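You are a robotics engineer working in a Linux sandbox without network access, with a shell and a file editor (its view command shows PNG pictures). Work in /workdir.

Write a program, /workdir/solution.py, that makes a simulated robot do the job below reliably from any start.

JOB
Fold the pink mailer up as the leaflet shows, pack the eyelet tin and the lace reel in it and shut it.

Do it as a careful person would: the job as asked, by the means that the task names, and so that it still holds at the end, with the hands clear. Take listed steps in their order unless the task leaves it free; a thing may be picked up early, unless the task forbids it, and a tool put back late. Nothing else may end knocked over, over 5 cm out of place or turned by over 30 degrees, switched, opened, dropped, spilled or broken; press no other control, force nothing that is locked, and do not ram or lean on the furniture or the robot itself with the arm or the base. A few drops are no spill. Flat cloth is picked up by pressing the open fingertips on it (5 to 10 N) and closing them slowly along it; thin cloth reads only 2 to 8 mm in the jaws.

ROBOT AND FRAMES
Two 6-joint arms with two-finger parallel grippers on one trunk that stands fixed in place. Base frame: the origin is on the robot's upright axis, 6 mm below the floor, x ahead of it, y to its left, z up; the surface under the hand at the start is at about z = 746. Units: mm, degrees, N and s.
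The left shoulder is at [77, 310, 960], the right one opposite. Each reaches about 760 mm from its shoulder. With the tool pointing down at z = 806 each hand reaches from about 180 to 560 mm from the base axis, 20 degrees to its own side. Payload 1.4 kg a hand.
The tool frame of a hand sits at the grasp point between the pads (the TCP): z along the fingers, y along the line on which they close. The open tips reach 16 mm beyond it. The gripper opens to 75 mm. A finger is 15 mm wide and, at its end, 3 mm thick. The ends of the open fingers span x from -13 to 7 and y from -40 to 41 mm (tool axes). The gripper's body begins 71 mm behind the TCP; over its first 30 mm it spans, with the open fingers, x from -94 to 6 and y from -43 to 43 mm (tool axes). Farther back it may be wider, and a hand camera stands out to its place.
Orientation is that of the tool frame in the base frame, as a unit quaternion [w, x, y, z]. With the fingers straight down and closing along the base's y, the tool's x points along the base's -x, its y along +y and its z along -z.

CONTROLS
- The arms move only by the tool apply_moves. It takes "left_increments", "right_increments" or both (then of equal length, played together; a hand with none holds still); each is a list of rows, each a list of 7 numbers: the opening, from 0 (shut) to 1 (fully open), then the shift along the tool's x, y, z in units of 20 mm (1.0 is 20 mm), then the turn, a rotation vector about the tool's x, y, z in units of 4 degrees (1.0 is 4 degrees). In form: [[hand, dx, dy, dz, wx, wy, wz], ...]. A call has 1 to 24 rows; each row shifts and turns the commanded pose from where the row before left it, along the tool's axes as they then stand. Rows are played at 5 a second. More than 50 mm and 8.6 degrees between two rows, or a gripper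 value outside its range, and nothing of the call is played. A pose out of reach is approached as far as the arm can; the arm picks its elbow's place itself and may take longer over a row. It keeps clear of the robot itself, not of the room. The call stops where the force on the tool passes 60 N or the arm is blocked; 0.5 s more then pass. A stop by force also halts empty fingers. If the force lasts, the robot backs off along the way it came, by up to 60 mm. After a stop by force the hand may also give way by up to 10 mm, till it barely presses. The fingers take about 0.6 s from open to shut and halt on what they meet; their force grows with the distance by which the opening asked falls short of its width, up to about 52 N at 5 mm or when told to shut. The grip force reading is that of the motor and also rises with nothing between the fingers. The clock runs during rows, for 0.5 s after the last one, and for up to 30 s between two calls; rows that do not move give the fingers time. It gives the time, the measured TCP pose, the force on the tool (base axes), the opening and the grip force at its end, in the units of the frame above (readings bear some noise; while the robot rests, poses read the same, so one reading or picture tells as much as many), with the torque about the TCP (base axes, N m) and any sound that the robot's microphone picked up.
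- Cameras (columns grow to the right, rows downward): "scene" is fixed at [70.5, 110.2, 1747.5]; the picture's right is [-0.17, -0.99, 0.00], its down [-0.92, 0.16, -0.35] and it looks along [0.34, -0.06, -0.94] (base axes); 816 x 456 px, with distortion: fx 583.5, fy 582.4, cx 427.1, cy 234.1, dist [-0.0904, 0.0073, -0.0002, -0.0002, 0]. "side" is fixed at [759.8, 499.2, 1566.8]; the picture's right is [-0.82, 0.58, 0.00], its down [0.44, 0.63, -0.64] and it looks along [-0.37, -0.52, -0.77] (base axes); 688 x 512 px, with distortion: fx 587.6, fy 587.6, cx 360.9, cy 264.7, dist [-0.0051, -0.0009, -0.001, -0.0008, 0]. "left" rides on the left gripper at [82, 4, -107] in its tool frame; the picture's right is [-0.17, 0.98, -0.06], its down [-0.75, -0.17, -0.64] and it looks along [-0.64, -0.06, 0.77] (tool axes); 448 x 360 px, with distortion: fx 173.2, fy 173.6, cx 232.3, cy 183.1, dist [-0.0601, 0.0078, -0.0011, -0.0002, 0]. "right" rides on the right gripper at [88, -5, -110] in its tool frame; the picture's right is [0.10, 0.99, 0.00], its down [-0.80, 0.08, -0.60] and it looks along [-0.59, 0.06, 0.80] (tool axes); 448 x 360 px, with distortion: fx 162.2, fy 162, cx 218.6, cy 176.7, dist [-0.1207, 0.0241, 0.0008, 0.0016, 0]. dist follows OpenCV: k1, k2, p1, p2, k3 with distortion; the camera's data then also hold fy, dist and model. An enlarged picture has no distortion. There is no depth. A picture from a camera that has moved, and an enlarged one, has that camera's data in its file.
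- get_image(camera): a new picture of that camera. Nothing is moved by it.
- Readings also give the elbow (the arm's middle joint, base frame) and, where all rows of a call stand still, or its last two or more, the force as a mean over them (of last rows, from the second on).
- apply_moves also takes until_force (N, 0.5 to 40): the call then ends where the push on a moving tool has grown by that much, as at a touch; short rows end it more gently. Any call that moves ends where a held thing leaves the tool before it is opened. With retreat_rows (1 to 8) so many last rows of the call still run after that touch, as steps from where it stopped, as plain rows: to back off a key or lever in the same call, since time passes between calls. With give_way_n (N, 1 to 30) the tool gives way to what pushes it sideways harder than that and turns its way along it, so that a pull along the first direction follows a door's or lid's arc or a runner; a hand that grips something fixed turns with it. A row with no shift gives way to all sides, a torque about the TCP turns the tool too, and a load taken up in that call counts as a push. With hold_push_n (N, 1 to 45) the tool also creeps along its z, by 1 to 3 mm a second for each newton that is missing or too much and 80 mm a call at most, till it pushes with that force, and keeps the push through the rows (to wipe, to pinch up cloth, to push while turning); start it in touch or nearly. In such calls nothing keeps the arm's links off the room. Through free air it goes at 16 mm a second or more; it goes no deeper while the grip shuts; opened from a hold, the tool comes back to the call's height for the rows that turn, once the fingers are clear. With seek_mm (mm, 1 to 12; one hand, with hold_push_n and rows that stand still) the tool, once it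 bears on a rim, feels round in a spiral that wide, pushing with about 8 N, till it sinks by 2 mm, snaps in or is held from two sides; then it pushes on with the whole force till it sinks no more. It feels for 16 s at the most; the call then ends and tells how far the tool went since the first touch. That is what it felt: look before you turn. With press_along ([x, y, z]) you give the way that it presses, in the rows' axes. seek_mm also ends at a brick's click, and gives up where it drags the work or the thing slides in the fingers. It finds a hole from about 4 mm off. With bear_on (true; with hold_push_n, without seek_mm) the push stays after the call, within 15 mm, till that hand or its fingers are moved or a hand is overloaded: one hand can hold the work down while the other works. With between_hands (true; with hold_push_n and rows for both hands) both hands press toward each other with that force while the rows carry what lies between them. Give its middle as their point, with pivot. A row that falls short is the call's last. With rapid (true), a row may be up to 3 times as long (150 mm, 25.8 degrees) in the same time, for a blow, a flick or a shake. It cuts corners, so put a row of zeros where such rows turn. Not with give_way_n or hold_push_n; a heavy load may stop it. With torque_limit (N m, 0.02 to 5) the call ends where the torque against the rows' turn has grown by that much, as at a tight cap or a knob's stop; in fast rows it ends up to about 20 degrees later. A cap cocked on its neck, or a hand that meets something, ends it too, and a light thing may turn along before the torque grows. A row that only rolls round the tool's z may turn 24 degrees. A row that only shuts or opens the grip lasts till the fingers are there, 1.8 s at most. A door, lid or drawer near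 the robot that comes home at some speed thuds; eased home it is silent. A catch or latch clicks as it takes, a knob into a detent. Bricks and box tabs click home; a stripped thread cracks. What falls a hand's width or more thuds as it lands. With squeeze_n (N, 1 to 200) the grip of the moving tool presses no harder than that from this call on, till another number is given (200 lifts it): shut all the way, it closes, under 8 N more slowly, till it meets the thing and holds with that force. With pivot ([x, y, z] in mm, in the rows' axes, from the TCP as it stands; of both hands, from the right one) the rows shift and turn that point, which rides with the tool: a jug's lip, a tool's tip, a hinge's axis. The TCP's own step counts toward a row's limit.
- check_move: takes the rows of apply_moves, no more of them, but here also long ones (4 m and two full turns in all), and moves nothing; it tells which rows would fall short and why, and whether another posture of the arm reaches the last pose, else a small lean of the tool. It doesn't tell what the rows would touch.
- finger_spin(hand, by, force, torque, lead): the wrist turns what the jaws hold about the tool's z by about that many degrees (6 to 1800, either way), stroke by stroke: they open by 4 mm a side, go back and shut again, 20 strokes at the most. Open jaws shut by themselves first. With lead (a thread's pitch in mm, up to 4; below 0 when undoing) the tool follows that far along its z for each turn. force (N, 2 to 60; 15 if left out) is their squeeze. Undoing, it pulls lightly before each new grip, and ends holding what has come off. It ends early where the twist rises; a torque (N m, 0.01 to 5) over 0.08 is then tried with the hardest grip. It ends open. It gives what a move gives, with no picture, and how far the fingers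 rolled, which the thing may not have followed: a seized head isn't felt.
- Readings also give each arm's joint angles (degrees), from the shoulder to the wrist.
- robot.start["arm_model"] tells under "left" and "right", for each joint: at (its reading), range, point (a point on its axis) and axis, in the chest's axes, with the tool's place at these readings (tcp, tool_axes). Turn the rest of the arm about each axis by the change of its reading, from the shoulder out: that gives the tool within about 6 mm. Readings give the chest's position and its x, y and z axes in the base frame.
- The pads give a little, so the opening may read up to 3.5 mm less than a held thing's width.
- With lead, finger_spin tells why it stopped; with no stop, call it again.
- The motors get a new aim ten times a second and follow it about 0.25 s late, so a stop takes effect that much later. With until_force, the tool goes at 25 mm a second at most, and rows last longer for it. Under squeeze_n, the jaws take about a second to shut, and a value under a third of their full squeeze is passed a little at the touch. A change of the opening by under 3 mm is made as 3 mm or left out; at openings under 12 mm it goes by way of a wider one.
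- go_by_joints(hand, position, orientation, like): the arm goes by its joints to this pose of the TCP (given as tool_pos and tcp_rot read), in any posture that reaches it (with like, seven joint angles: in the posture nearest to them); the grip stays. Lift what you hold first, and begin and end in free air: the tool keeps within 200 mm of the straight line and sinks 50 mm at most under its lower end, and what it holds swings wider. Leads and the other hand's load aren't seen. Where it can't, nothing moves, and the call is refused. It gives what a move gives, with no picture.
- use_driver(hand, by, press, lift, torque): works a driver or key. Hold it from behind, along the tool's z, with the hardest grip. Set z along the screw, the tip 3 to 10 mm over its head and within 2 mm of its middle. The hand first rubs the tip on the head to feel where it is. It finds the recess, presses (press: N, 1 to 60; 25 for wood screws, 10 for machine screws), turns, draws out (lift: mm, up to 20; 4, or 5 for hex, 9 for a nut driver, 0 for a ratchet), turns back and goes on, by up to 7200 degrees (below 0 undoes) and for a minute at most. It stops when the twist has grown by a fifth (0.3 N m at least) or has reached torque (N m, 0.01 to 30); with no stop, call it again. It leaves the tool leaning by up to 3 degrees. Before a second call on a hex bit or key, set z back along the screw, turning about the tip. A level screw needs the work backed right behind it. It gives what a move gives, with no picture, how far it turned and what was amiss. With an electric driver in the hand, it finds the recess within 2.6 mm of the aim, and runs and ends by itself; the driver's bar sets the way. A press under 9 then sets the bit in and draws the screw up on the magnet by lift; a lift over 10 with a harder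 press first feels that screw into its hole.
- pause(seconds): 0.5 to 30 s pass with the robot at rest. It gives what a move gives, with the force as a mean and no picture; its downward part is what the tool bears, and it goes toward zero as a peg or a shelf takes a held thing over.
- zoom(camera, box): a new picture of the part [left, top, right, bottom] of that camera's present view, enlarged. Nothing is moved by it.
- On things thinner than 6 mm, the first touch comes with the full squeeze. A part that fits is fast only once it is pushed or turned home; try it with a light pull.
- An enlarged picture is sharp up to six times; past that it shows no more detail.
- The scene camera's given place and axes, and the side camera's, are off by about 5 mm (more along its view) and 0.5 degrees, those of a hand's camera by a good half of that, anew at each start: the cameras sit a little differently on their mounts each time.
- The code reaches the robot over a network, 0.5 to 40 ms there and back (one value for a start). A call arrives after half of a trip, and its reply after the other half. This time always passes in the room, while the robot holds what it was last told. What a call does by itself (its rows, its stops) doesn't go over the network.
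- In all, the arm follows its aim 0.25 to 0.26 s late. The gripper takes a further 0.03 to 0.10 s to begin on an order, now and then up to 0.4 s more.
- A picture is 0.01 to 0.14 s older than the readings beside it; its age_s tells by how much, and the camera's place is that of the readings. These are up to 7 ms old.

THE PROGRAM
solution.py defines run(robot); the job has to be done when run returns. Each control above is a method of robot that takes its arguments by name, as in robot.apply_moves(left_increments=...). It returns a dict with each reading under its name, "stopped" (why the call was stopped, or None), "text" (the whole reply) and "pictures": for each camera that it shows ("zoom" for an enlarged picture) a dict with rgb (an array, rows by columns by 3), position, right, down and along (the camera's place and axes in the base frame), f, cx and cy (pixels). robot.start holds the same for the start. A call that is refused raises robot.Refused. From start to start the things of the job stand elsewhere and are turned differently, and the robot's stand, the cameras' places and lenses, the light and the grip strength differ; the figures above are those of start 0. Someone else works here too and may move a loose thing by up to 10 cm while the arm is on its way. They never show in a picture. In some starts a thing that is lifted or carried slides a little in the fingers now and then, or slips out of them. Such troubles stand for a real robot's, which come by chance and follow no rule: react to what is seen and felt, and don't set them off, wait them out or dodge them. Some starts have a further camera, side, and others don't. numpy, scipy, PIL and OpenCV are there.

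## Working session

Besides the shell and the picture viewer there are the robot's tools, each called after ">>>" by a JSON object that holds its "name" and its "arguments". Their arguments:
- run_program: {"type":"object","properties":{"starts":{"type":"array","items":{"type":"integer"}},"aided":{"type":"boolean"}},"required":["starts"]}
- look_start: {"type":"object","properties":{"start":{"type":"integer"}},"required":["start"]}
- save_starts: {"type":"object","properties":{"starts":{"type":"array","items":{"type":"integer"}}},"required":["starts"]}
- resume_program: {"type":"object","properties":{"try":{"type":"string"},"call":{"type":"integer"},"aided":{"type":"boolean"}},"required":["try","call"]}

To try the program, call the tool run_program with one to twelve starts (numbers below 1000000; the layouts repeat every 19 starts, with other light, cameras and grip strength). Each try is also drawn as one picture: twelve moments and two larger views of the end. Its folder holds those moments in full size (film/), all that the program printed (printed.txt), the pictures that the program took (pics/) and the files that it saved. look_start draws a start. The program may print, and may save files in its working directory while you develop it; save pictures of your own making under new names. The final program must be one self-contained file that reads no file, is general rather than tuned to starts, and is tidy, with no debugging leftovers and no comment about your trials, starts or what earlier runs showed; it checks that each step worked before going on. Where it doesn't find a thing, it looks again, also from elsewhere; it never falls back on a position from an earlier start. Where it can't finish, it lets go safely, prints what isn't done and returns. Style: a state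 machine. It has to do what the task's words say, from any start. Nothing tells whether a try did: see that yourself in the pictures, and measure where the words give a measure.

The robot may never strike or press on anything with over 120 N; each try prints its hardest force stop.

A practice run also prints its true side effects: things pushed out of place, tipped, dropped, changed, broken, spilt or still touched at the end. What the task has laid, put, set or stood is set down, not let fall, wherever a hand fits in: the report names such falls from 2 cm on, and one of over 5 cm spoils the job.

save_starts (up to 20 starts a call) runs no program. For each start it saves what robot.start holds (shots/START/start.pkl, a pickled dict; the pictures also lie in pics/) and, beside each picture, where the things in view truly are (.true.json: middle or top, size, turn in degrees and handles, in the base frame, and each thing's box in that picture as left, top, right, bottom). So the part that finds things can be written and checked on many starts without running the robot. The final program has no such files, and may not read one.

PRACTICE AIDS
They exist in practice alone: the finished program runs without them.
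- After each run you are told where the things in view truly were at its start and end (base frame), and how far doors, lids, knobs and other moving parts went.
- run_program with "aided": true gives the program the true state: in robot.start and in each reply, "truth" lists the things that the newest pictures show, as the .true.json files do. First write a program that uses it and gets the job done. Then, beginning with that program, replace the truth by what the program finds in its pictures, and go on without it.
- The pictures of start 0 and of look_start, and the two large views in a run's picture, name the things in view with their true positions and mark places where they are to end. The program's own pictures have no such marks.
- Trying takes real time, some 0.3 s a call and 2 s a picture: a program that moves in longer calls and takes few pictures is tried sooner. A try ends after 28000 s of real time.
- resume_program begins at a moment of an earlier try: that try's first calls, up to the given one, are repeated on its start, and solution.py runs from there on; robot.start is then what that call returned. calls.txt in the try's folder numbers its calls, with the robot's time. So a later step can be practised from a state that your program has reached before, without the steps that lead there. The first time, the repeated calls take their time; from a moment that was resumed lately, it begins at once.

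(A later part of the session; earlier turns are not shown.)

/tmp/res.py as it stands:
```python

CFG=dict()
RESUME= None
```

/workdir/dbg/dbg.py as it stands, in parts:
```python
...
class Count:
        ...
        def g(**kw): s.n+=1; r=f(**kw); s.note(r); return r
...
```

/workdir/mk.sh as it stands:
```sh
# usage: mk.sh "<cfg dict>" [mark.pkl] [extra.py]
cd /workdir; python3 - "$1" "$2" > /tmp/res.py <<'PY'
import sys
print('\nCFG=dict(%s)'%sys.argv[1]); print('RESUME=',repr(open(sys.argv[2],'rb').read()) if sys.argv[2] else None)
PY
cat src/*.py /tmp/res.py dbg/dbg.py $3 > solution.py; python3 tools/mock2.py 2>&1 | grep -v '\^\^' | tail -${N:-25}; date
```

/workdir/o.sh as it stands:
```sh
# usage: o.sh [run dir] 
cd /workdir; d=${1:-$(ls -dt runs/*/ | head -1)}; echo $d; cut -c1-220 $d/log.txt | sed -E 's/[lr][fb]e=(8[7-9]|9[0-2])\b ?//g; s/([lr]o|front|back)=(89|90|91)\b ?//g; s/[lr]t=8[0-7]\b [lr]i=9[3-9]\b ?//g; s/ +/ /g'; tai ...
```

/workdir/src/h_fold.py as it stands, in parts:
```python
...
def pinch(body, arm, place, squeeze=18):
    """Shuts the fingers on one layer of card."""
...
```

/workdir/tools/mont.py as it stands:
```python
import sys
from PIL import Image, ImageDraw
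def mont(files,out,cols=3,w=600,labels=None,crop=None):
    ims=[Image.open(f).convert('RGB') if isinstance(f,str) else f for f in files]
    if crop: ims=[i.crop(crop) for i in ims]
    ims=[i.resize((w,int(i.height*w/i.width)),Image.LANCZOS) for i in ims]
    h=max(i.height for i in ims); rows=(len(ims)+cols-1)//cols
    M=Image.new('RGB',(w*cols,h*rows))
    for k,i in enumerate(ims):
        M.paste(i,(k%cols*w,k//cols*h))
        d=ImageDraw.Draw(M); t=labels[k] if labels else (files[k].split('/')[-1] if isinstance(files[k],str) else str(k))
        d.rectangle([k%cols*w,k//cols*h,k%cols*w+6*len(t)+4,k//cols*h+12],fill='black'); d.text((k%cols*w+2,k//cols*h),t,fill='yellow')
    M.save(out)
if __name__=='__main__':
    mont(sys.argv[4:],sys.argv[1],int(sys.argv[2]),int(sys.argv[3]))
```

>>> {"name": "run_program", "arguments": {"starts": [95,4,9,7,3,17], "aided": true}}

```text
start 95: the program ran to its end; ended at 188 s after 249 calls; force stops 0; side effects: none; picture: runs/071_start95/film.png
truly, at the start (base frame, mm): pink mailer middle [334.0, -16.0, 748.0], turned -101.0 degrees; eyelet tin middle [511.0, 215.0, 754.0], turned -42.0 degrees; pink mailer inside top [338.0, -17.0, 749.0], turned -101.0 degrees; lace reel middle [435.0, -224.0, 755.0], turned 5.0 degrees; spacer strip middle [227.0, 436.0, 759.0], turned 12.0 degrees; spacer strip middle [240.0, 534.0, 759.0], turned -12.0 degrees; board rest middle [239.0, 494.0, 752.0], turned -6.0 degrees; spacer strip middle [237.0, 389.0, 759.0], turned 12.0 degrees; spacer strip middle [178.0, 485.0, 755.0], turned -26.0 degrees; book back board middle [359.0, 513.0, 769.0], turned -78.0 degrees; spacer strip middle [197.0, 577.0, 756.0], turned 12.0 degrees; book page middle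 [276.0, 301.0, 760.0], turned -78.0 degrees; book page middle [356.0, 318.0, 760.0], turned -78.0 degrees; board rest middle [316.0, 310.0, 751.0], turned -78.0 degrees; yellow baby t-shirt middle [488.0, -456.0, 768.0], its own corners (two of the hem, then the upper outer ends) [[445.0, -546.0, 748.0], [491.0, -521.0, 768.0], [596.0, -514.0, 749.0], [432.0, -373.0, 747.0]], the middle of its top edge [579.0, -466.0, 754.0], 26% lying open; thumb nut middle [421.0, 359.0, 752.0], turned 143.0 degrees
truly, at the end (base frame, mm): pink mailer middle [335.0, -20.0, 748.0], turned -100.0 degrees; eyelet tin middle [511.0, 215.0, 754.0], turned -42.0 degrees; pink mailer inside top [339.0, -20.0, 749.0], turned -100.0 degrees; lace reel middle [435.0, -224.0, 755.0], turned 5.0 degrees; pink mailer left inner wall middle [367.0, 153.0, 748.0], turned to -0.0 degrees (shut 90.0, open 0.0); book page middle [356.0, 318.0, 760.0], turned -78.0 degrees; pink mailer right inner wall middle [303.0, -192.0, 748.0], turned to 0.0 degrees (shut 90.0, open 0.0); board rest middle [316.0, 310.0, 751.0], turned -78.0 degrees; pink mailer left wall top middle [361.0, 121.0, 748.0], turned to 0.4 degrees (shut 90.0, open 0.0); book page middle [276.0, 301.0, 760.0], turned -78.0 degrees; pink mailer right wall top middle [309.0, -160.0, 748.0], turned to 0.1 degrees (shut 90.0, open 0.0); thumb nut middle [466.0, 308.0, 752.0], turned 102.0 degrees; pink mailer left outer wall middle [355.0, 88.0, 748.0], turned to -0.0 degrees (shut 90.0, open 0.0); pink mailer right back ear middle [394.0, -128.0, 748.0], turned to 0.0 degrees (shut 90.0, open 0.0); thumb nut middle [421.0, 359.0, 752.0], turned 143.0 degrees; pink mailer right outer wall middle [315.0, -127.0, 748.0], turned to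 -0.0 degrees (shut 90.0, open 0.0)
truly, parts that move: pink mailer left inner wall turns from 90 (shut) to 0 (open) degrees: -0 at the start, -0 to -0 on the way, -0 at the end; pink mailer left wall top turns from 90 (shut) to 0 (open) degrees: -0 at the start, -0 to 0.4 on the way, 0.4 at the end; pink mailer left outer wall turns from 90 (shut) to 0 (open) degrees: -0 at the start, -0 to -0 on the way, -0 at the end; pink mailer left back ear turns from 90 (shut) to 0 (open) degrees: 0 at the start, 0 to 0 on the way, 0 at the end; pink mailer left front ear turns from 90 (shut) to 0 (open) degrees: -0 at the start, -0 to -0 on the way, 0 at the end; pink mailer left lid wing turns from 90 (shut) to 0 (open) degrees: 0 at the start, 0 to 0 on the way, 0 at the end; pink mailer back wall turns from 90 (shut) to 0 (open) degrees: -0 at the start, -0 to -0 on the way, 0 at the end; pink mailer lid turns from 90 (shut) to 0 (open) degrees: -0 at the start, -0 to -0 on the way, -0 at the end
left: ['fold the left back ear']

start 4: the program ran to its end; ended at 179 s after 220 calls; force stops 0; side effects: none; picture: runs/071_start4/film.png
truly, at the start (base frame, mm): pink mailer middle [436.0, -11.0, 743.0], turned -81.0 degrees; eyelet tin middle [687.0, 296.0, 750.0], turned -120.0 degrees; pink mailer inside top [440.0, -11.0, 745.0], turned -81.0 degrees; lace reel middle [616.0, -177.0, 751.0], turned -180.0 degrees; spacer strip middle [440.0, 521.0, 754.0], turned -3.0 degrees; spacer strip middle [437.0, 474.0, 744.0], turned -3.0 degrees; spacer strip middle [443.0, 569.0, 754.0], turned -3.0 degrees; yellow baby t-shirt middle [452.0, -408.0, 763.0], its own corners (two of the hem, then the upper outer ends) [[387.0, -483.0, 743.0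], [438.0, -472.0, 763.0], [541.0, -493.0, 745.0], [421.0, -313.0, 743.0]], the middle of its top edge [537.0, -442.0, 750.0], 26% lying open; board rest middle [422.0, 603.0, 747.0], turned 20.0 degrees; book page middle [461.0, 335.0, 755.0], turned -114.0 degrees; spacer strip middle [446.0, 617.0, 753.0], turned -4.0 degrees; spacer strip middle [448.0, 665.0, 751.0], turned -4.0 degrees; board rest middle [502.0, 316.0, 746.0], turned -114.0 degrees; book page middle [543.0, 298.0, 755.0], turned -114.0 degrees; thumb nut middle [582.0, 389.0, 748.0], turned 45.0 degrees; book back board middle [587.0, 561.0, 765.0], turned -93.0 degrees
truly, at the end (base frame, mm): pink mailer middle [435.0, -11.0, 743.0], turned -81.0 degrees; eyelet tin middle [687.0, 296.0, 750.0], turned -120.0 degrees; pink mailer inside top [439.0, -10.0, 745.0], turned -81.0 degrees; lace reel middle [616.0, -177.0, 751.0], turned -180.0 degrees; pink mailer right inner wall middle [461.0, -185.0, 743.0], turned to -0.0 degrees (shut 90.0, open 0.0); pink mailer left inner wall middle [409.0, 163.0, 743.0], turned to -0.0 degrees (shut 90.0, open 0.0); book page middle [461.0, 335.0, 755.0], turned -114.0 degrees; pink mailer right wall top middle [456.0, -152.0, 743.0], turned to 0.1 degrees (shut 90.0, open 0.0); pink mailer left wall top middle [414.0, 131.0, 743.0], turned to 0.3 degrees (shut 90.0, open 0.0); board rest middle [502.0, 316.0, 746.0], turned -114.0 degrees; book page middle [543.0, 298.0, 755.0], turned -114.0 degrees; pink mailer right outer wall middle [451.0, -118.0, 743.0], turned to -0.0 degrees (shut 90.0, open 0.0); pink mailer left outer wall middle [419.0, 97.0, 743.0], turned to -0.0 degrees (shut 90.0, open 0.0); yellow baby t-shirt middle [452.0, -408.0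, 763.0], its own corners (two of the hem, then the upper outer ends) [[387.0, -483.0, 743.0], [438.0, -472.0, 763.0], [541.0, -493.0, 745.0], [421.0, -313.0, 743.0]], the middle of its top edge [537.0, -442.0, 750.0], 26% lying open; pink mailer right front ear middle [372.0, -117.0, 743.0], turned to 0.0 degrees (shut 90.0, open 0.0); pink mailer left back ear middle [498.0, 96.0, 743.0], turned to 0.0 degrees (shut 90.0, open 0.0)
truly, parts that move: pink mailer left inner wall turns from 90 (shut) to 0 (open) degrees: -0 at the start, -0 to -0 on the way, -0 at the end; pink mailer right inner wall turns from 90 (shut) to 0 (open) degrees: -0 at the start, -0 to -0 on the way, -0 at the end; pink mailer left wall top turns from 90 (shut) to 0 (open) degrees: -0 at the start, -0 to 0.3 on the way, 0.3 at the end; pink mailer left outer wall turns from 90 (shut) to 0 (open) degrees: -0 at the start, -0 to 0.1 on the way, -0 at the end; pink mailer left back ear turns from 90 (shut) to 0 (open) degrees: 0 at the start, 0 to 0 on the way, 0 at the end; pink mailer left front ear turns from 90 (shut) to 0 (open) degrees: -0 at the start, -0 to -0 on the way, 0 at the end; pink mailer left lid wing turns from 90 (shut) to 0 (open) degrees: 0 at the start, 0 to 0 on the way, 0 at the end; pink mailer back wall turns from 90 (shut) to 0 (open) degrees: -0 at the start, -0 to -0 on the way, -0 at the end
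left: ['fold the left back ear']

start 9: the program ran to its end; ended at 164 s after 210 calls; force stops 0; side effects: none; picture: runs/071_start9/film.png
truly, at the start (base frame, mm): pink mailer middle [330.0, -178.0, 737.0], turned -107.0 degrees; eyelet tin middle [513.0, -26.0, 744.0], turned 96.0 degrees; pink mailer inside top [334.0, -179.0, 739.0], turned -107.0 degrees; lace reel middle [499.0, -405.0, 745.0], turned -115.0 degrees; board rest middle [364.0, 350.0, 741.0], turned -30.0 degrees; spacer strip middle [400.0, 349.0, 746.0], turned -11.0 degrees; spacer strip middle [409.0, 410.0, 747.0], turned 0.0 degrees; spacer strip middle [402.0, 312.0, 744.0], turned -24.0 degrees; spacer strip middle [418.0, 438.0, 747.0], turned -11.0 degrees; spacer strip middle [427.0, 482.0, 738.0], turned -11.0 degrees; book page middle [415.0, 206.0, 749.0], turned -120.0 degrees; pink mailer right outer wall middle [298.0, -282.0, 737.0], turned to -0.0 degrees (shut 90.0, open 0.0); pink mailer right wall top middle [288.0, -315.0, 737.0], turned to -0.0 degrees (shut 90.0, open 0.0); pink mailer right front ear middle [227.0, -247.0, 737.0], turned to -0.0 degrees (shut 90.0, open 0.0); pink mailer right inner wall middle [278.0, -346.0, 737.0], turned to -0.0 degrees (shut 90.0, open 0.0); pink mailer right back ear middle [376.0, -293.0, 737.0], turned to 0.0 degrees (shut 90.0, open 0.0)
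truly, at the end (base frame, mm): pink mailer middle [304.0, -200.0, 737.0], turned -106.0 degrees; eyelet tin middle [513.0, -26.0, 744.0], turned 96.0 degrees; pink mailer inside top [307.0, -201.0, 739.0], turned -106.0 degrees; lace reel middle [499.0, -405.0, 745.0], turned -115.0 degrees; pink mailer right back ear middle [351.0, -315.0, 737.0], turned to 0.0 degrees (shut 90.0, open 0.0); pink mailer right outer wall middle [273.0, -305.0, 737.0], turned to 0.0 degrees (shut 90.0, open 0.0); pink mailer right wall top middle [264.0, -337.0, 737.0], turned to 0.1 degrees (shut 90.0, open 0.0); book page middle [415.0, 206.0, 749.0], turned -120.0 degrees; pink mailer right inner wall middle [254.0, -369.0, 737.0], turned to -0.0 degrees (shut 90.0, open 0.0); pink mailer right lid wing middle [429.0, -330.0, 737.0], turned to 0.0 degrees (shut 90.0, open 0.0); pink mailer back wall middle [380.0, -223.0, 737.0], turned to 0.0 degrees (shut 90.0, open 0.0); board rest middle [453.0, 184.0, 741.0], turned -120.0 degrees; pink mailer right front ear middle [202.0, -271.0, 737.0], turned to 0.0 degrees (shut 90.0, open 0.0); book page middle [490.0, 163.0, 749.0], turned -120.0 degrees; pink mailer lid middle [455.0, -245.0, 737.0], turned to -0.0 degrees (shut 90.0, open 0.0); spacer strip middle [402.0, 312.0, 744.0], turned -24.0 degrees
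truly, parts that move: pink mailer right outer wall turns from 90 (shut) to 0 (open) degrees: -0 at the start, -0 to -0 on the way, 0 at the end; pink mailer right wall top turns from 90 (shut) to 0 (open) degrees: -0 at the start, -0 to 0.1 on the way, 0.1 at the end; pink mailer right front ear turns from 90 (shut) to 0 (open) degrees: -0 at the start, -0 to -0 on the way, 0 at the end; pink mailer right inner wall turns from 90 (shut) to 0 (open) degrees: -0 at the start, -0 to -0 on the way, -0 at the end; pink mailer right back ear turns from 90 (shut) to 0 (open) degrees: 0 at the start, 0 to 0 on the way, 0 at the end; pink mailer left inner wall turns from 90 (shut) to 0 (open) degrees: -0 at the start, -0 to -0 on the way, -0 at the end; pink mailer left wall top turns from 90 (shut) to 0 (open) degrees: -0 at the start, -0 to 0.4 on the way, 0.4 at the end; pink mailer left outer wall turns from 90 (shut) to 0 (open) degrees: -0 at the start, -0 to -0 on the way, -0 at the end
left: ['fold the left back ear']

start 7: the program crashed; ended at 55 s after 55 calls; force stops 0; side effects: none; picture: runs/071_start7/film.png
truly, at the start (base frame, mm): pink mailer middle [268.0, -76.0, 735.0], turned -128.0 degrees; eyelet tin middle [466.0, 153.0, 742.0], turned 123.0 degrees; pink mailer inside top [271.0, -79.0, 736.0], turned -128.0 degrees; lace reel middle [230.0, -335.0, 742.0], turned -101.0 degrees; spacer strip middle [310.0, 422.0, 745.0], turned -16.0 degrees; spacer strip middle [294.0, 454.0, 745.0], turned -15.0 degrees; board rest middle [309.0, 465.0, 738.0], turned -8.0 degrees; book back board middle [452.0, 444.0, 756.0], turned -98.0 degrees; spacer strip middle [295.0, 385.0, 745.0], turned -11.0 degrees; spacer strip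 middle [315.0, 531.0, 745.0], turned 7.0 degrees; thumb nut middle [437.0, 349.0, 739.0], turned 22.0 degrees; spacer strip middle [323.0, 560.0, 745.0], turned -8.0 degrees; book page middle [387.0, 262.0, 747.0], turned -98.0 degrees; board rest middle [340.0, 269.0, 738.0], turned -98.0 degrees; book page middle [294.0, 276.0, 747.0], turned -98.0 degrees; pink mailer right back ear middle [269.0, -200.0, 735.0], turned to 0.0 degrees (shut 90.0, open 0.0)
truly, at the end (base frame, mm): pink mailer middle [268.0, -76.0, 735.0], turned -128.0 degrees; eyelet tin middle [466.0, 153.0, 742.0], turned 123.0 degrees; pink mailer inside top [271.0, -79.0, 736.0], turned -128.0 degrees; lace reel middle [230.0, -335.0, 742.0], turned -101.0 degrees; pink mailer right lid wing middle [336.0, -244.0, 735.0], turned to 0.0 degrees (shut 90.0, open 0.0); book page middle [387.0, 262.0, 747.0], turned -98.0 degrees; book page middle [294.0, 276.0, 747.0], turned -98.0 degrees; board rest middle [340.0, 269.0, 738.0], turned -98.0 degrees; pink mailer left inner wall middle [377.0, 62.0, 735.0], turned to -0.0 degrees (shut 90.0, open 0.0); pink mailer right back ear middle [269.0, -200.0, 735.0], turned to 0.0 degrees (shut 90.0, open 0.0); pink mailer left front ear middle [266.0, 48.0, 735.0], turned to -0.0 degrees (shut 90.0, open 0.0); pink mailer left wall top middle [356.0, 36.0, 735.0], turned to -0.0 degrees (shut 90.0, open 0.0); pink mailer left outer wall middle [335.0, 9.0, 735.0], turned to -0.0 degrees (shut 90.0, open 0.0); pink mailer lid middle [391.0, -174.0, 735.0], turned to -0.0 degrees (shut 90.0, open 0.0); pink mailer tuck flap middle [450.0, -220.0, 735.0], turned to -0.0 degrees (shut 90.0, open 0.0); pink mailer right inner wall middle [159.0, -214.0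, 735.0], turned to -0.0 degrees (shut 90.0, open 0.0)
truly, parts that move: pink mailer right back ear turns from 90 (shut) to 0 (open) degrees: 0 at the start, 0 to 0 on the way, 0 at the end; pink mailer left inner wall turns from 90 (shut) to 0 (open) degrees: -0 at the start, -0 to -0 on the way, -0 at the end; pink mailer left wall top turns from 90 (shut) to 0 (open) degrees: -0 at the start, -0 to -0 on the way, -0 at the end; pink mailer left outer wall turns from 90 (shut) to 0 (open) degrees: -0 at the start, -0 to -0 on the way, -0 at the end; pink mailer left back ear turns from 90 (shut) to 0 (open) degrees: 0 at the start, 0 to 0 on the way, 0 at the end; pink mailer left front ear turns from 90 (shut) to 0 (open) degrees: -0 at the start, -0 to -0 on the way, -0 at the end; pink mailer left lid wing turns from 90 (shut) to 0 (open) degrees: 0 at the start, 0 to 0 on the way, 0 at the end; pink mailer back wall turns from 90 (shut) to 0 (open) degrees: -0 at the start, -0 to -0 on the way, -0 at the end
Traceback (most recent call last):
  File "solution.py", line 2160, in run
    try: work(job); mark(job,'end'); _print('left:',states_left(job)[:1],short(R.angles()))
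         ~~~~^^^^^
  File "solution.py", line 2181, in work
    press_down(arm,20,s*40,22,along(arm,28)); b.play()
    ~~~~~~~~~~^^^^^^^^^^^^^^^^^^^^^^^^^^^^^^
  File "solution.py", line 1020, in press_down
    arm.to((x, y, 10))
    ~~~~~~^^^^^^^^^^^^
  File "solution.py", line 673, in to
    self.add(blend(first, last, share, self.point), before + share * (after - before), pace >= 40 and share < 1)
    ~~~~~~~~^^^^^^^^^^^^^^^^^^^^^^^^^^^^^^^^^^^^^^^^^^^^^^^^^^^^^^^^^^^^^^^^^^^^^^^^^^^^^^^^^^^^^^^^^^^^^^^^^^^^
  File "solution.py", line 700, in add
    raise Trouble(f'the {self.hand} hand would come too near the chest')
<run_path>.Trouble: the right hand would come too near the chest

start 3: the program ran to its end; ended at 173 s after 223 calls; force stops 0; side effects: none; picture: runs/071_start3/film.png
truly, at the start (base frame, mm): pink mailer middle [363.0, -92.0, 744.0], turned -91.0 degrees; eyelet tin middle [591.0, 98.0, 752.0], turned -33.0 degrees; pink mailer inside top [367.0, -92.0, 746.0], turned -91.0 degrees; lace reel middle [594.0, -360.0, 751.0], turned -3.0 degrees; yellow baby t-shirt middle [322.0, -553.0, 764.0], its own corners (two of the hem, then the upper outer ends) [[243.0, -614.0, 745.0], [295.0, -612.0, 765.0], [392.0, -653.0, 746.0], [309.0, -454.0, 744.0]], the middle of its top edge [398.0, -603.0, 751.0], 26% lying open; board rest middle [461.0, 431.0, 748.0], turned -13.0 degrees; spacer strip middle [488.0, 361.0, 753.0], turned -15.0 degrees; spacer strip middle [500.0, 408.0, 752.0], turned -15.0 degrees; spacer strip middle [494.0, 311.0, 751.0], turned -31.0 degrees; spacer strip middle [529.0, 481.0, 751.0], turned -8.0 degrees; spacer strip middle [525.0, 503.0, 752.0], turned -15.0 degrees; book page middle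 [438.0, 186.0, 757.0], turned -97.0 degrees; board rest middle [479.0, 181.0, 748.0], turned -97.0 degrees; pink mailer right inner wall middle [360.0, -268.0, 744.0], turned to -0.0 degrees (shut 90.0, open 0.0); book page middle [520.0, 176.0, 757.0], turned -97.0 degrees; book page middle [590.0, 580.0, 756.0], turned -119.0 degrees
truly, at the end (base frame, mm): pink mailer middle [360.0, -96.0, 745.0], turned -91.0 degrees; eyelet tin middle [591.0, 98.0, 752.0], turned -33.0 degrees; pink mailer inside top [364.0, -96.0, 746.0], turned -91.0 degrees; lace reel middle [594.0, -360.0, 751.0], turned -3.0 degrees; book page middle [438.0, 186.0, 757.0], turned -97.0 degrees; pink mailer right inner wall middle [358.0, -272.0, 745.0], turned to -0.0 degrees (shut 90.0, open 0.0); pink mailer left inner wall middle [361.0, 80.0, 745.0], turned to -0.0 degrees (shut 90.0, open 0.0); board rest middle [479.0, 181.0, 748.0], turned -97.0 degrees; pink mailer right wall top middle [359.0, -239.0, 745.0], turned to 0.2 degrees (shut 90.0, open 0.0); pink mailer left wall top middle [361.0, 47.0, 745.0], turned to 0.4 degrees (shut 90.0, open 0.0); book page middle [520.0, 176.0, 757.0], turned -97.0 degrees; pink mailer right outer wall middle [359.0, -205.0, 744.0], turned to -0.0 degrees (shut 90.0, open 0.0); pink mailer right back ear middle [437.0, -193.0, 745.0], turned to 0.0 degrees (shut 90.0, open 0.0); pink mailer left outer wall middle [361.0, 13.0, 744.0], turned to -0.0 degrees (shut 90.0, open 0.0); pink mailer left back ear middle [439.0, -1.0, 745.0], turned to 0.0 degrees (shut 90.0, open 0.0); pink mailer right front ear middle [281.0, -192.0, 745.0], turned to 0.0 degrees (shut 90.0, open 0.0)
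truly, parts that move: pink mailer right inner wall turns from 90 (shut) to 0 (open) degrees: -0 at the start, -0 to -0 on the way, -0 at the end; pink mailer right wall top turns from 90 (shut) to 0 (open) degrees: -0 at the start, -0 to 0.2 on the way, 0.2 at the end; pink mailer right front ear turns from 90 (shut) to 0 (open) degrees: -0 at the start, -0 to -0 on the way, 0 at the end; pink mailer right outer wall turns from 90 (shut) to 0 (open) degrees: -0 at the start, -0 to -0 on the way, -0 at the end; pink mailer right back ear turns from 90 (shut) to 0 (open) degrees: 0 at the start, 0 to 0 on the way, 0 at the end; pink mailer left inner wall turns from 90 (shut) to 0 (open) degrees: -0 at the start, -0 to -0 on the way, -0 at the end; pink mailer left wall top turns from 90 (shut) to 0 (open) degrees: -0 at the start, -0 to 0.4 on the way, 0.4 at the end; pink mailer left outer wall turns from 90 (shut) to 0 (open) degrees: -0 at the start, -0 to -0 on the way, -0 at the end
left: ['fold the left back ear']

start 17: the program crashed; ended at 133 s after 173 calls; force stops 0; side effects: none; picture: runs/071_start17/film.png
truly, at the start (base frame, mm): pink mailer middle [390.0, 85.0, 742.0], turned -95.0 degrees; eyelet tin middle [589.0, 230.0, 749.0], turned 172.0 degrees; pink mailer inside top [394.0, 85.0, 743.0], turned -95.0 degrees; lace reel middle [491.0, -199.0, 750.0], turned -46.0 degrees; yellow baby t-shirt middle [426.0, -413.0, 762.0], its own corners (two of the hem, then the upper outer ends) [[362.0, -489.0, 742.0], [412.0, -477.0, 762.0], [516.0, -497.0, 743.0], [393.0, -319.0, 741.0]], the middle of its top edge [511.0, -447.0, 749.0], 26% lying open; spacer strip middle [402.0, 521.0, 753.0], turned -3.0 degrees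; spacer strip middle [400.0, 478.0, 747.0], turned -1.0 degrees; spacer strip middle [404.0, 564.0, 753.0], turned -3.0 degrees; book page middle [373.0, 369.0, 754.0], turned -80.0 degrees; spacer strip middle [406.0, 606.0, 753.0], turned -3.0 degrees; board rest middle [409.0, 585.0, 746.0], turned 15.0 degrees; board rest middle [420.0, 376.0, 746.0], turned -80.0 degrees; spacer strip middle [408.0, 649.0, 753.0], turned -3.0 degrees; book page middle [467.0, 384.0, 754.0], turned -80.0 degrees; pink mailer left inner wall middle [406.0, 260.0, 742.0], turned to -0.0 degrees (shut 90.0, open 0.0); pink mailer left wall top middle [403.0, 227.0, 742.0], turned to -0.0 degrees (shut 90.0, open 0.0)
truly, at the end (base frame, mm): pink mailer middle [410.0, 94.0, 742.0], turned -95.0 degrees; eyelet tin middle [589.0, 230.0, 749.0], turned 172.0 degrees; pink mailer inside top [414.0, 93.0, 743.0], turned -95.0 degrees; lace reel middle [491.0, -199.0, 750.0], turned -46.0 degrees; book page middle [373.0, 369.0, 754.0], turned -80.0 degrees; pink mailer left inner wall middle [425.0, 269.0, 742.0], turned to -0.0 degrees (shut 90.0, open 0.0); board rest middle [420.0, 376.0, 746.0], turned -80.0 degrees; book page middle [467.0, 384.0, 754.0], turned -80.0 degrees; pink mailer right inner wall middle [395.0, -82.0, 742.0], turned to -0.0 degrees (shut 90.0, open 0.0); pink mailer left wall top middle [422.0, 236.0, 742.0], turned to -0.0 degrees (shut 90.0, open 0.0); pink mailer right wall top middle [398.0, -49.0, 742.0], turned to 0.0 degrees (shut 90.0, open 0.0); pink mailer left outer wall middle [419.0, 202.0, 742.0], turned to 0.0 degrees (shut 90.0, open 0.0); pink mailer left front ear middle [341.0, 196.0, 742.0], turned to 0.0 degrees (shut 90.0, open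 0.0); pink mailer right outer wall middle [400.0, -15.0, 742.0], turned to 0.1 degrees (shut 90.0, open 0.0); pink mailer left back ear middle [496.0, 183.0, 742.0], turned to 0.0 degrees (shut 90.0, open 0.0); spacer strip middle [400.0, 478.0, 747.0], turned -1.0 degrees
truly, parts that move: pink mailer left inner wall turns from 90 (shut) to 0 (open) degrees: -0 at the start, -0 to -0 on the way, -0 at the end; pink mailer left wall top turns from 90 (shut) to 0 (open) degrees: -0 at the start, -0 to -0 on the way, -0 at the end; pink mailer left front ear turns from 90 (shut) to 0 (open) degrees: -0 at the start, -0 to -0 on the way, 0 at the end; pink mailer left outer wall turns from 90 (shut) to 0 (open) degrees: -0 at the start, -0 to -0 on the way, 0 at the end; pink mailer left back ear turns from 90 (shut) to 0 (open) degrees: 0 at the start, 0 to 0 on the way, 0 at the end; pink mailer left lid wing turns from 90 (shut) to 0 (open) degrees: 0 at the start, 0 to 0 on the way, 0 at the end; pink mailer back wall turns from 90 (shut) to 0 (open) degrees: -0 at the start, -0 to -0 on the way, 0 at the end; pink mailer lid turns from 90 (shut) to 0 (open) degrees: -0 at the start, -0 to -0 on the way, -0 at the end
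Traceback (most recent call last):
  File "solution.py", line 2160, in run
    try: work(job); mark(job,'end'); _print('left:',states_left(job)[:1],short(R.angles()))
         ~~~~^^^^^
  File "solution.py", line 2184, in work
    let_up(arm); job.look()
                 ~~~~~~~~^^
  File "solution.py", line 2116, in look
    _look(job,*a); R=job.robot; old=R.__dict__.get('things',{})
    ~~~~~^^^^^^^^
  File "solution.py", line 940, in look
    self.body.play()
    ~~~~~~~~~~~~~~^^
  File "solution.py", line 2081, in play
    mv=[a for a in s.arms.values() if a.queue]; _play(s,**o)
                                                ~~~~~^^^^^^^
  File "solution.py", line 760, in play
    raise Trouble('an arm fell short of its aim')
<run_path>.Trouble: an arm fell short of its aim
```

```bash
cd /workdir && for d in runs/071*; do echo $d; grep -E "^X|TROUBLE|^find|^W" $d/log.txt | sed 's/\[ */[/; s/\. */ /2;s/  */ /g' | cut -c1-130; done
```

```text
runs/071_start17
W [1. -2 4 -0.9] [390.6 84.6 741.1] -5
X 6 [1. 0 ] z0.8 1.2:0/0 1.8:1/1 2.4:5/4 3.0:12/10 3.0:18/16 3.0:25/22
X 6 [-1. -0 ] z0.4 1.2:1/-0 1.8:2/-0 2.4:5/1 3.0:11/6 3.0:17/10 3.0:23/15
X 6 [-0. -1 ] z0.6 1.2:1/0 1.8:1/0 2.4:4/2 3.0:11/5 3.0:17/10 3.0:22/15 3.0:28/19
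X 6 [0. 1 ] z0.1 1.2:3/1 1.8:6/3 2.4:9/6 3.0:13/9 3.6:18/13 3.6:25/18
X 12 [1. 0 ] z-0.1 2.4:1/-0 3.6:1/-0 4.8:4/2 6.0:16/13 6.0:29/25
X 12 [-1. -0 ] z-0.4 2.4:2/-0 3.6:3/-0 4.8:8/4 4.8:11/8 6.0:19/13 6.0:26/20
X 12 [-0. -1 ] z-0.1 2.4:2/0 3.6:2/0 4.8:3/0 6.0:10/6 6.0:15/11 6.0:23/18
X 12 [0. 1 ] z-0.5 2.4:2/1 3.6:4/2 4.8:7/4 6.0:12/8 6.0:19/14 6.0:29/23
runs/071_start3
W [1. 2 2 1.5] [364.5 -87.5 745.5] -1
X 6 [1. 0 ] z1.7 1.2:0/-0 1.8:1/-0 2.4:4/1 3.0:8/3 3.6:19/3 3.6:29/10
X 6 [-1. -0 ] z1.2 1.2:0/-0 1.8:2/-0 2.4:5/1 3.0:11/5 3.0:19/10 3.0:26/14
X 6 [0. 1 ] z1.6 1.2:-0/0 1.8:-0/0 2.4:-0/0 3.0:0/0 3.6:10/2 3.6:18/5 3.6:25/10
X 6 [-0. -1 ] z1.3 1.2:1/0 1.8:4/1 2.4:8/3 3.0:14/6 3.0:20/10 3.0:26/14
X 12 [1. 0 ] z0.8 2.4:1/-0 3.6:2/-0 4.8:3/-0 6.0:13/8 6.0:21/12 6.0:29/18
X 12 [-1. -0 ] z0.6 2.4:2/0 3.6:4/1 4.8:9/4 4.8:14/6 4.8:20/10 4.8:27/14
X 12 [0. 1 ] z0.8 2.4:1/0 3.6:2/0 4.8:2/0 6.0:7/4 6.0:12/7 6.0:18/12 6.0:25/17
X 12 [-0. -1 ] z0.6 2.4:1/0 3.6:3/1 4.8:8/4 4.8:14/7 4.8:19/11 4.8:23/14
X finger 7 [-0. -1 ] z1.3 1.4:2/0 2.1:4/0 2.8:7/0 3.5:10/-0 4.2:13/-0 4.9:17/-0 5.6:23/-0
X finger 7 [0. 1 ] z1.2 1.4:1/-0 2.1:1/-0 2.8:1/-0 3.5:2/-0 4.2:2/-0 4.9:4/-0 5.6:18/-0 5.6:36/-0
runs/071_start4
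W [-1.2 -5 6 7.6] [434.8 -16.6 750.6] 9
X 6 [1. 0 ] z0.8 1.2:0/0 1.8:1/1 2.4:6/4 2.4:11/9 2.4:14/12 3.0:22/18 3.0:31/27
X 6 [-1. -0 ] z-0.2 1.2:3/1 1.8:8/5 1.8:13/10 1.8:17/14 1.8:22/18 1.8:26/22
X 6 [0. 1 ] z0.4 1.2:0/-0 1.8:1/1 2.4:5/4 3.0:11/10 3.0:18/16 3.0:25/23
X 6 [-0. -1 ] z-0.3 1.2:3/3 1.8:6/5 2.4:10/9 2.4:17/15 2.4:23/19
X 12 [1. 0 ] z-0.6 2.4:1/0 3.6:2/0 4.8:7/5 4.8:14/11 4.8:21/18 4.8:28/25
X 12 [-1. -0 ] z-1.4 2.4:6/2 2.4:9/6 3.6:17/13 3.6:25/21
X 12 [0. 1 ] z-0.4 2.4:2/0 3.6:2/1 4.8:5/4 6.0:18/17 6.0:29/26
X 12 [-0. -1 ] z-1.7 2.4:2/-0 3.6:6/4 3.6:11/8 3.6:16/13 3.6:22/19
X finger 7 [-0. -1 ] z0.6 1.4:1/0 2.1:2/0 2.8:2/0 3.5:2/0 4.2:3/0 4.9:3/0 5.6:4/0 6.3:6/0 7.0:8/0
X finger 7 [0. 1 ] z0.4 1.4:2/0 2.1:2/0 2.8:2/0 3.5:2/0 4.2:3/0 4.9:3/0 5.6:4/0 6.3:4/0 7.0:4/0
runs/071_start7
W [12.5 5 4 -3.6] [280.4 -71. 731.4] -38
runs/071_start9
W [3.6 0 4 -6.2] [ 333. -178.7 730.8] -17
X 6 [1. 0 ] z0.4 1.2:1/-0 1.8:2/-0 2.4:2/-0 3.0:2/-0 3.6:2/-0 4.2:25/2
X 6 [-1. -0 ] z-0.2 1.2:2/0 1.8:6/2 2.4:12/5 2.4:17/8 2.4:22/10 2.4:27/12
X 6 [0. 1 ] z0.5 1.2:1/0 1.8:2/0 2.4:2/0 3.0:2/0 3.6:3/0 4.2:3/0 4.8:7/1 4.8:16/2 4.8:27/3
X 6 [-0. -1 ] z-0.0 1.2:3/1 1.8:9/4 1.8:15/7 1.8:20/9 1.8:25/13
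X 12 [1. 0 ] z-0.5 2.4:1/-0 3.6:2/-0 4.8:3/1 6.0:7/3 7.2:22/10
X 12 [-1. -0 ] z-0.9 2.4:4/1 3.6:11/4 3.6:18/7 3.6:24/11
X 12 [0. 1 ] z-0.2 2.4:2/0 3.6:3/0 4.8:3/0 6.0:4/0 7.2:7/2 8.4:22/3 8.4:28/6
X 12 [-0. -1 ] z-0.6 2.4:7/3 2.4:13/7 2.4:19/11 2.4:25/14
X finger 7 [-0. -1 ] z0.9 1.4:4/-0 2.1:7/-0 2.8:9/-0 3.5:12/-0 4.2:17/-0 4.2:24/-0
X finger 7 [0. 1 ] z0.3 1.4:2/0 2.1:2/0 2.8:2/0 3.5:4/0 4.2:8/0 4.9:18/0 4.9:28/0
runs/071_start95
W [-4.3 -1 1 2.2] [329.8 -15.4 750.2] -11
X 6 [1. 0 ] z1.2 1.2:0/0 1.8:1/0 2.4:1/0 3.0:1/0 3.6:2/0 4.2:3/0 4.8:11/1 4.8:21/2 4.8:29/2
X 6 [-1. -0 ] z0.6 1.2:1/0 1.8:2/0 2.4:2/0 3.0:3/0 3.6:5/0 4.2:14/0 4.2:19/1 4.2:25/1
X 6 [0. 1 ] z1.4 1.2:1/0 1.8:1/0 2.4:1/0 3.0:1/0 3.6:1/0 4.2:2/0 4.8:2/0 5.4:21/1 5.4:37/1
X 6 [-0. -1 ] z0.4 1.2:1/0 1.8:2/0 2.4:4/0 3.0:9/0 3.0:12/1 3.6:18/2 3.6:22/2 3.6:27/3
X 12 [1. 0 ] z-0.1 2.4:2/0 3.6:3/0 4.8:3/0 6.0:4/0 7.2:5/0 8.4:13/2 8.4:21/2 8.4:26/2
X 12 [-1. -0 ] z-0.8 2.4:2/0 3.6:3/0 4.8:4/0 6.0:8/0 6.0:15/0 6.0:21/0 6.0:25/0
X 12 [0. 1 ] z0.1 2.4:3/0 3.6:3/0 4.8:4/0 6.0:4/0 7.2:4/0 8.4:5/0 9.6:5/0 10.8:12/0 10.8:39/1
X 12 [-0. -1 ] z-1.2 2.4:1/0 3.6:2/0 4.8:5/0 6.0:13/0 6.0:22/0
X finger 7 [-0. -1 ] z1.4 1.4:2/-0 2.1:2/-0 2.8:5/-0 3.5:7/-0 4.2:13/-0 4.2:20/-0 4.2:28/-0
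X finger 7 [0. 1 ] z1.4 1.4:1/0 2.1:1/0 2.8:1/0 3.5:1/0 4.2:2/0 4.9:2/0 5.6:3/0 6.3:19/0 6.3:37/0
```

```bash
cd /workdir
N=3 sh mk.sh "trace=['ear'],cams=('own','side'),zoom=(60,(75,100,10)),once=['ear']" runs/070_start9/mark_127.pkl; cat > x/noprep.py <<'E'

def preparations(*a): return ()
E
N=1 sh mk.sh "trace=['ear'],cams=('own','side'),zoom=(60,(75,100,10)),once=['ear']" runs/070_start9/mark_127.pkl x/noprep.py
```

```text
fold the left back ear
end
mock time 61
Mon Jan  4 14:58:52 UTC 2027
mock time 39
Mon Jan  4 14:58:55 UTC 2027
```

>>> {"name": "resume_program", "arguments": {"try": "070_start9", "call": 127, "aided": true}}

```text
start 9: the program ran to its end; ended at 203 s after 33 calls; force stops 0; side effects: none; picture: runs/072_start9/film.png
truly, at the start (base frame, mm): pink mailer middle [330.0, -178.0, 737.0], turned -107.0 degrees; eyelet tin middle [513.0, -26.0, 744.0], turned 96.0 degrees; pink mailer inside top [334.0, -179.0, 739.0], turned -107.0 degrees; lace reel middle [499.0, -405.0, 745.0], turned -115.0 degrees; board rest middle [364.0, 350.0, 741.0], turned -30.0 degrees; spacer strip middle [400.0, 349.0, 746.0], turned -11.0 degrees; spacer strip middle [409.0, 410.0, 747.0], turned 0.0 degrees; spacer strip middle [402.0, 312.0, 744.0], turned -24.0 degrees; spacer strip middle [418.0, 438.0, 747.0], turned -11.0 degrees; spacer strip middle [427.0, 482.0, 738.0], turned -11.0 degrees; book page middle [415.0, 206.0, 749.0], turned -120.0 degrees; pink mailer right outer wall middle [298.0, -282.0, 737.0], turned to -0.0 degrees (shut 90.0, open 0.0); pink mailer right wall top middle [288.0, -315.0, 737.0], turned to -0.0 degrees (shut 90.0, open 0.0); pink mailer right front ear middle [227.0, -247.0,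 737.0], turned to -0.0 degrees (shut 90.0, open 0.0); pink mailer right inner wall middle [278.0, -346.0, 737.0], turned to -0.0 degrees (shut 90.0, open 0.0); pink mailer right back ear middle [376.0, -293.0, 737.0], turned to 0.0 degrees (shut 90.0, open 0.0)
truly, at the end (base frame, mm): pink mailer middle [333.0, -96.0, 737.0], turned -99.0 degrees; eyelet tin middle [613.0, -328.0, 744.0], turned -3.0 degrees; pink mailer inside top [337.0, -97.0, 739.0], turned -99.0 degrees; lace reel middle [499.0, -405.0, 745.0], turned -115.0 degrees; book page middle [415.0, 206.0, 749.0], turned -120.0 degrees; pink mailer right inner wall middle [306.0, -270.0, 738.0], turned to 0.0 degrees (shut 90.0, open 0.0); pink mailer left inner wall middle [360.0, 77.0, 737.0], turned to 0.1 degrees (shut 90.0, open 0.0); board rest middle [453.0, 184.0, 741.0], turned -120.0 degrees; pink mailer right wall top middle [311.0, -237.0, 737.0], turned to 0.4 degrees (shut 90.0, open 0.0); book page middle [490.0, 163.0, 749.0], turned -120.0 degrees; pink mailer left wall top middle [355.0, 45.0, 737.0], turned to -0.1 degrees (shut 90.0, open 0.0); pink mailer right back ear middle [395.0, -203.0, 737.0], turned to 0.2 degrees (shut 90.0, open 0.0); pink mailer right outer wall middle [316.0, -204.0, 737.0], turned to 0.0 degrees (shut 90.0, open 0.0); spacer strip middle [402.0, 312.0, 744.0], turned -24.0 degrees; pink mailer left outer wall middle [350.0, 11.0, 737.0], turned to 0.0 degrees (shut 90.0, open 0.0); pink mailer right lid wing middle [474.0, -209.0, 737.0], turned to 0.0 degrees (shut 90.0, open 0.0)
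truly, parts that move: pink mailer right outer wall turns from 90 (shut) to 0 (open) degrees: -0 at the start, -0 to -0 on the way, 0 at the end; pink mailer right wall top turns from 90 (shut) to 0 (open) degrees: -0 at the start, -0 to 0.4 on the way, 0.4 at the end; pink mailer right front ear turns from 90 (shut) to 0 (open) degrees: -0 at the start, -0 to 0.1 on the way, 0.1 at the end; pink mailer right inner wall turns from 90 (shut) to 0 (open) degrees: -0 at the start, -0 to -0 on the way, 0 at the end; pink mailer right back ear turns from 90 (shut) to 0 (open) degrees: 0 at the start, 0 to 0.2 on the way, 0.2 at the end; pink mailer left inner wall turns from 90 (shut) to 0 (open) degrees: -0 at the start, -0 to 0.1 on the way, 0.1 at the end; pink mailer left wall top turns from 90 (shut) to 0 (open) degrees: -0 at the start, -0.1 to 0.2 on the way, -0.1 at the end; pink mailer left outer wall turns from 90 (shut) to 0 (open) degrees: -0 at the start, -0.1 to -0 on the way, 0 at the end
```

```bash
cd /workdir && sh o.sh
```

```text
runs/072_start9/
MARK 127 fold the left back ear t=166
fold_bac r 0,-50,1 off -1,-5,-3 F 0.0,0.0,-14.0 w45 | == 130 [ 1. -0. 0.] -0 
lift_edg l 75,128,5 off 4,2,1 F 0.0,0.0,0.0 w0 | == 133 [ 1. -0. 0.] -0 
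lift_edg l 75,124,-2 off 2,3,2 F 0.0,0.0,-6.0 w0 | == 136 [ 1. -0. 0.] -0 
lift_edg l 75,118,-3 off 2,-9,3 F -0.0,-5.0,-3.0 w0 | == 139 [ 1. -0. 0.] -0 
lift_edg l 75,116,12 off 12,-37,19 F -0.0,-5.1,-0.4 w0 | == 142 [ 1. -0. 0.] -0 
push_ove l 75,129,10 off 2,-1,4 F 0.0,0.0,0.0 w0 | == 145 [ 1. -0. 0.] -0 
push_ove l 75,119,10 off 2,-18,7 F -0.0,-4.0,0.0 w0 | == 148 [ 1. -0. 0.] -0 
push_ove l 75,40,5 off -1,-5,-2 F -0.0,-0.6,-5.8 w0 | == 151 [ 1. -0. 0.] -0 
fold_bac l -8,248,130 off 2,-1,1 F 0.0,0.0,0.0 w0 | == 155 [ 1. -0. 0.] -0 
 see 160 (335,-98,-9) lbe=-1 ro=-10 TRUE ro=0
 thing 160 reel 0.92 [ 502. -406.] -2
 thing 160 tin 0.77 [ 615. -328.] -2
MARK 160 end t=203
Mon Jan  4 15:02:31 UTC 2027
```

```bash
cd /workdir && ls runs/072_start9/pics | grep png | head -30 | tr '\n' ' '; python3 tools/mont.py v/m.png 3 420 $(ls runs/072_start9/pics/*.png | grep -E "zoom" | sed -n 3,5p) $(ls runs/072_start9/pics/*.png | grep -E "left" | sed -n 3,5p)
```

```text
148_right.png 151_right.png 152_zoom.png 154_left.png 155_zoom.png 157_left.png 158_zoom.png 160_left.png 161_zoom.png 163_left.png 164_zoom.png 167_left.png 168_zoom.png 170_left.png 171_zoom.png 173_left.png 174_zoom.png 178_left.png 179_zoom.png 181_zoom.png 182_zoom.png 183_left.png 184_right.png 
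```

View /workdir/v/m.png

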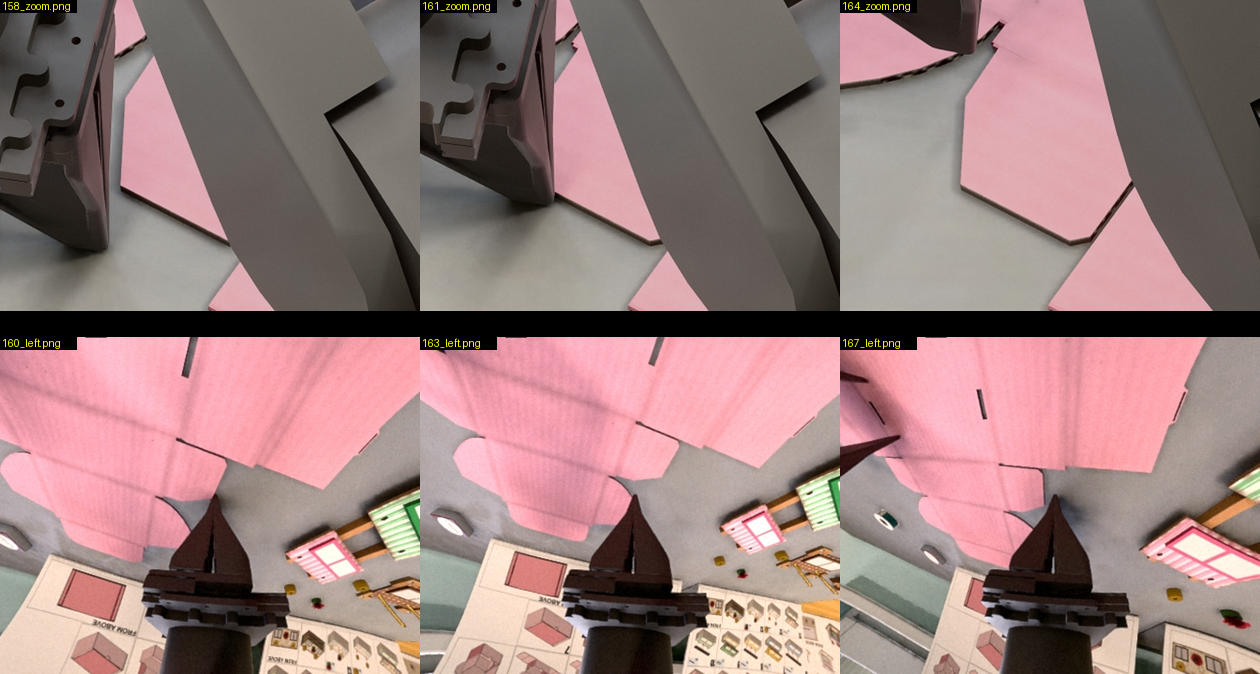

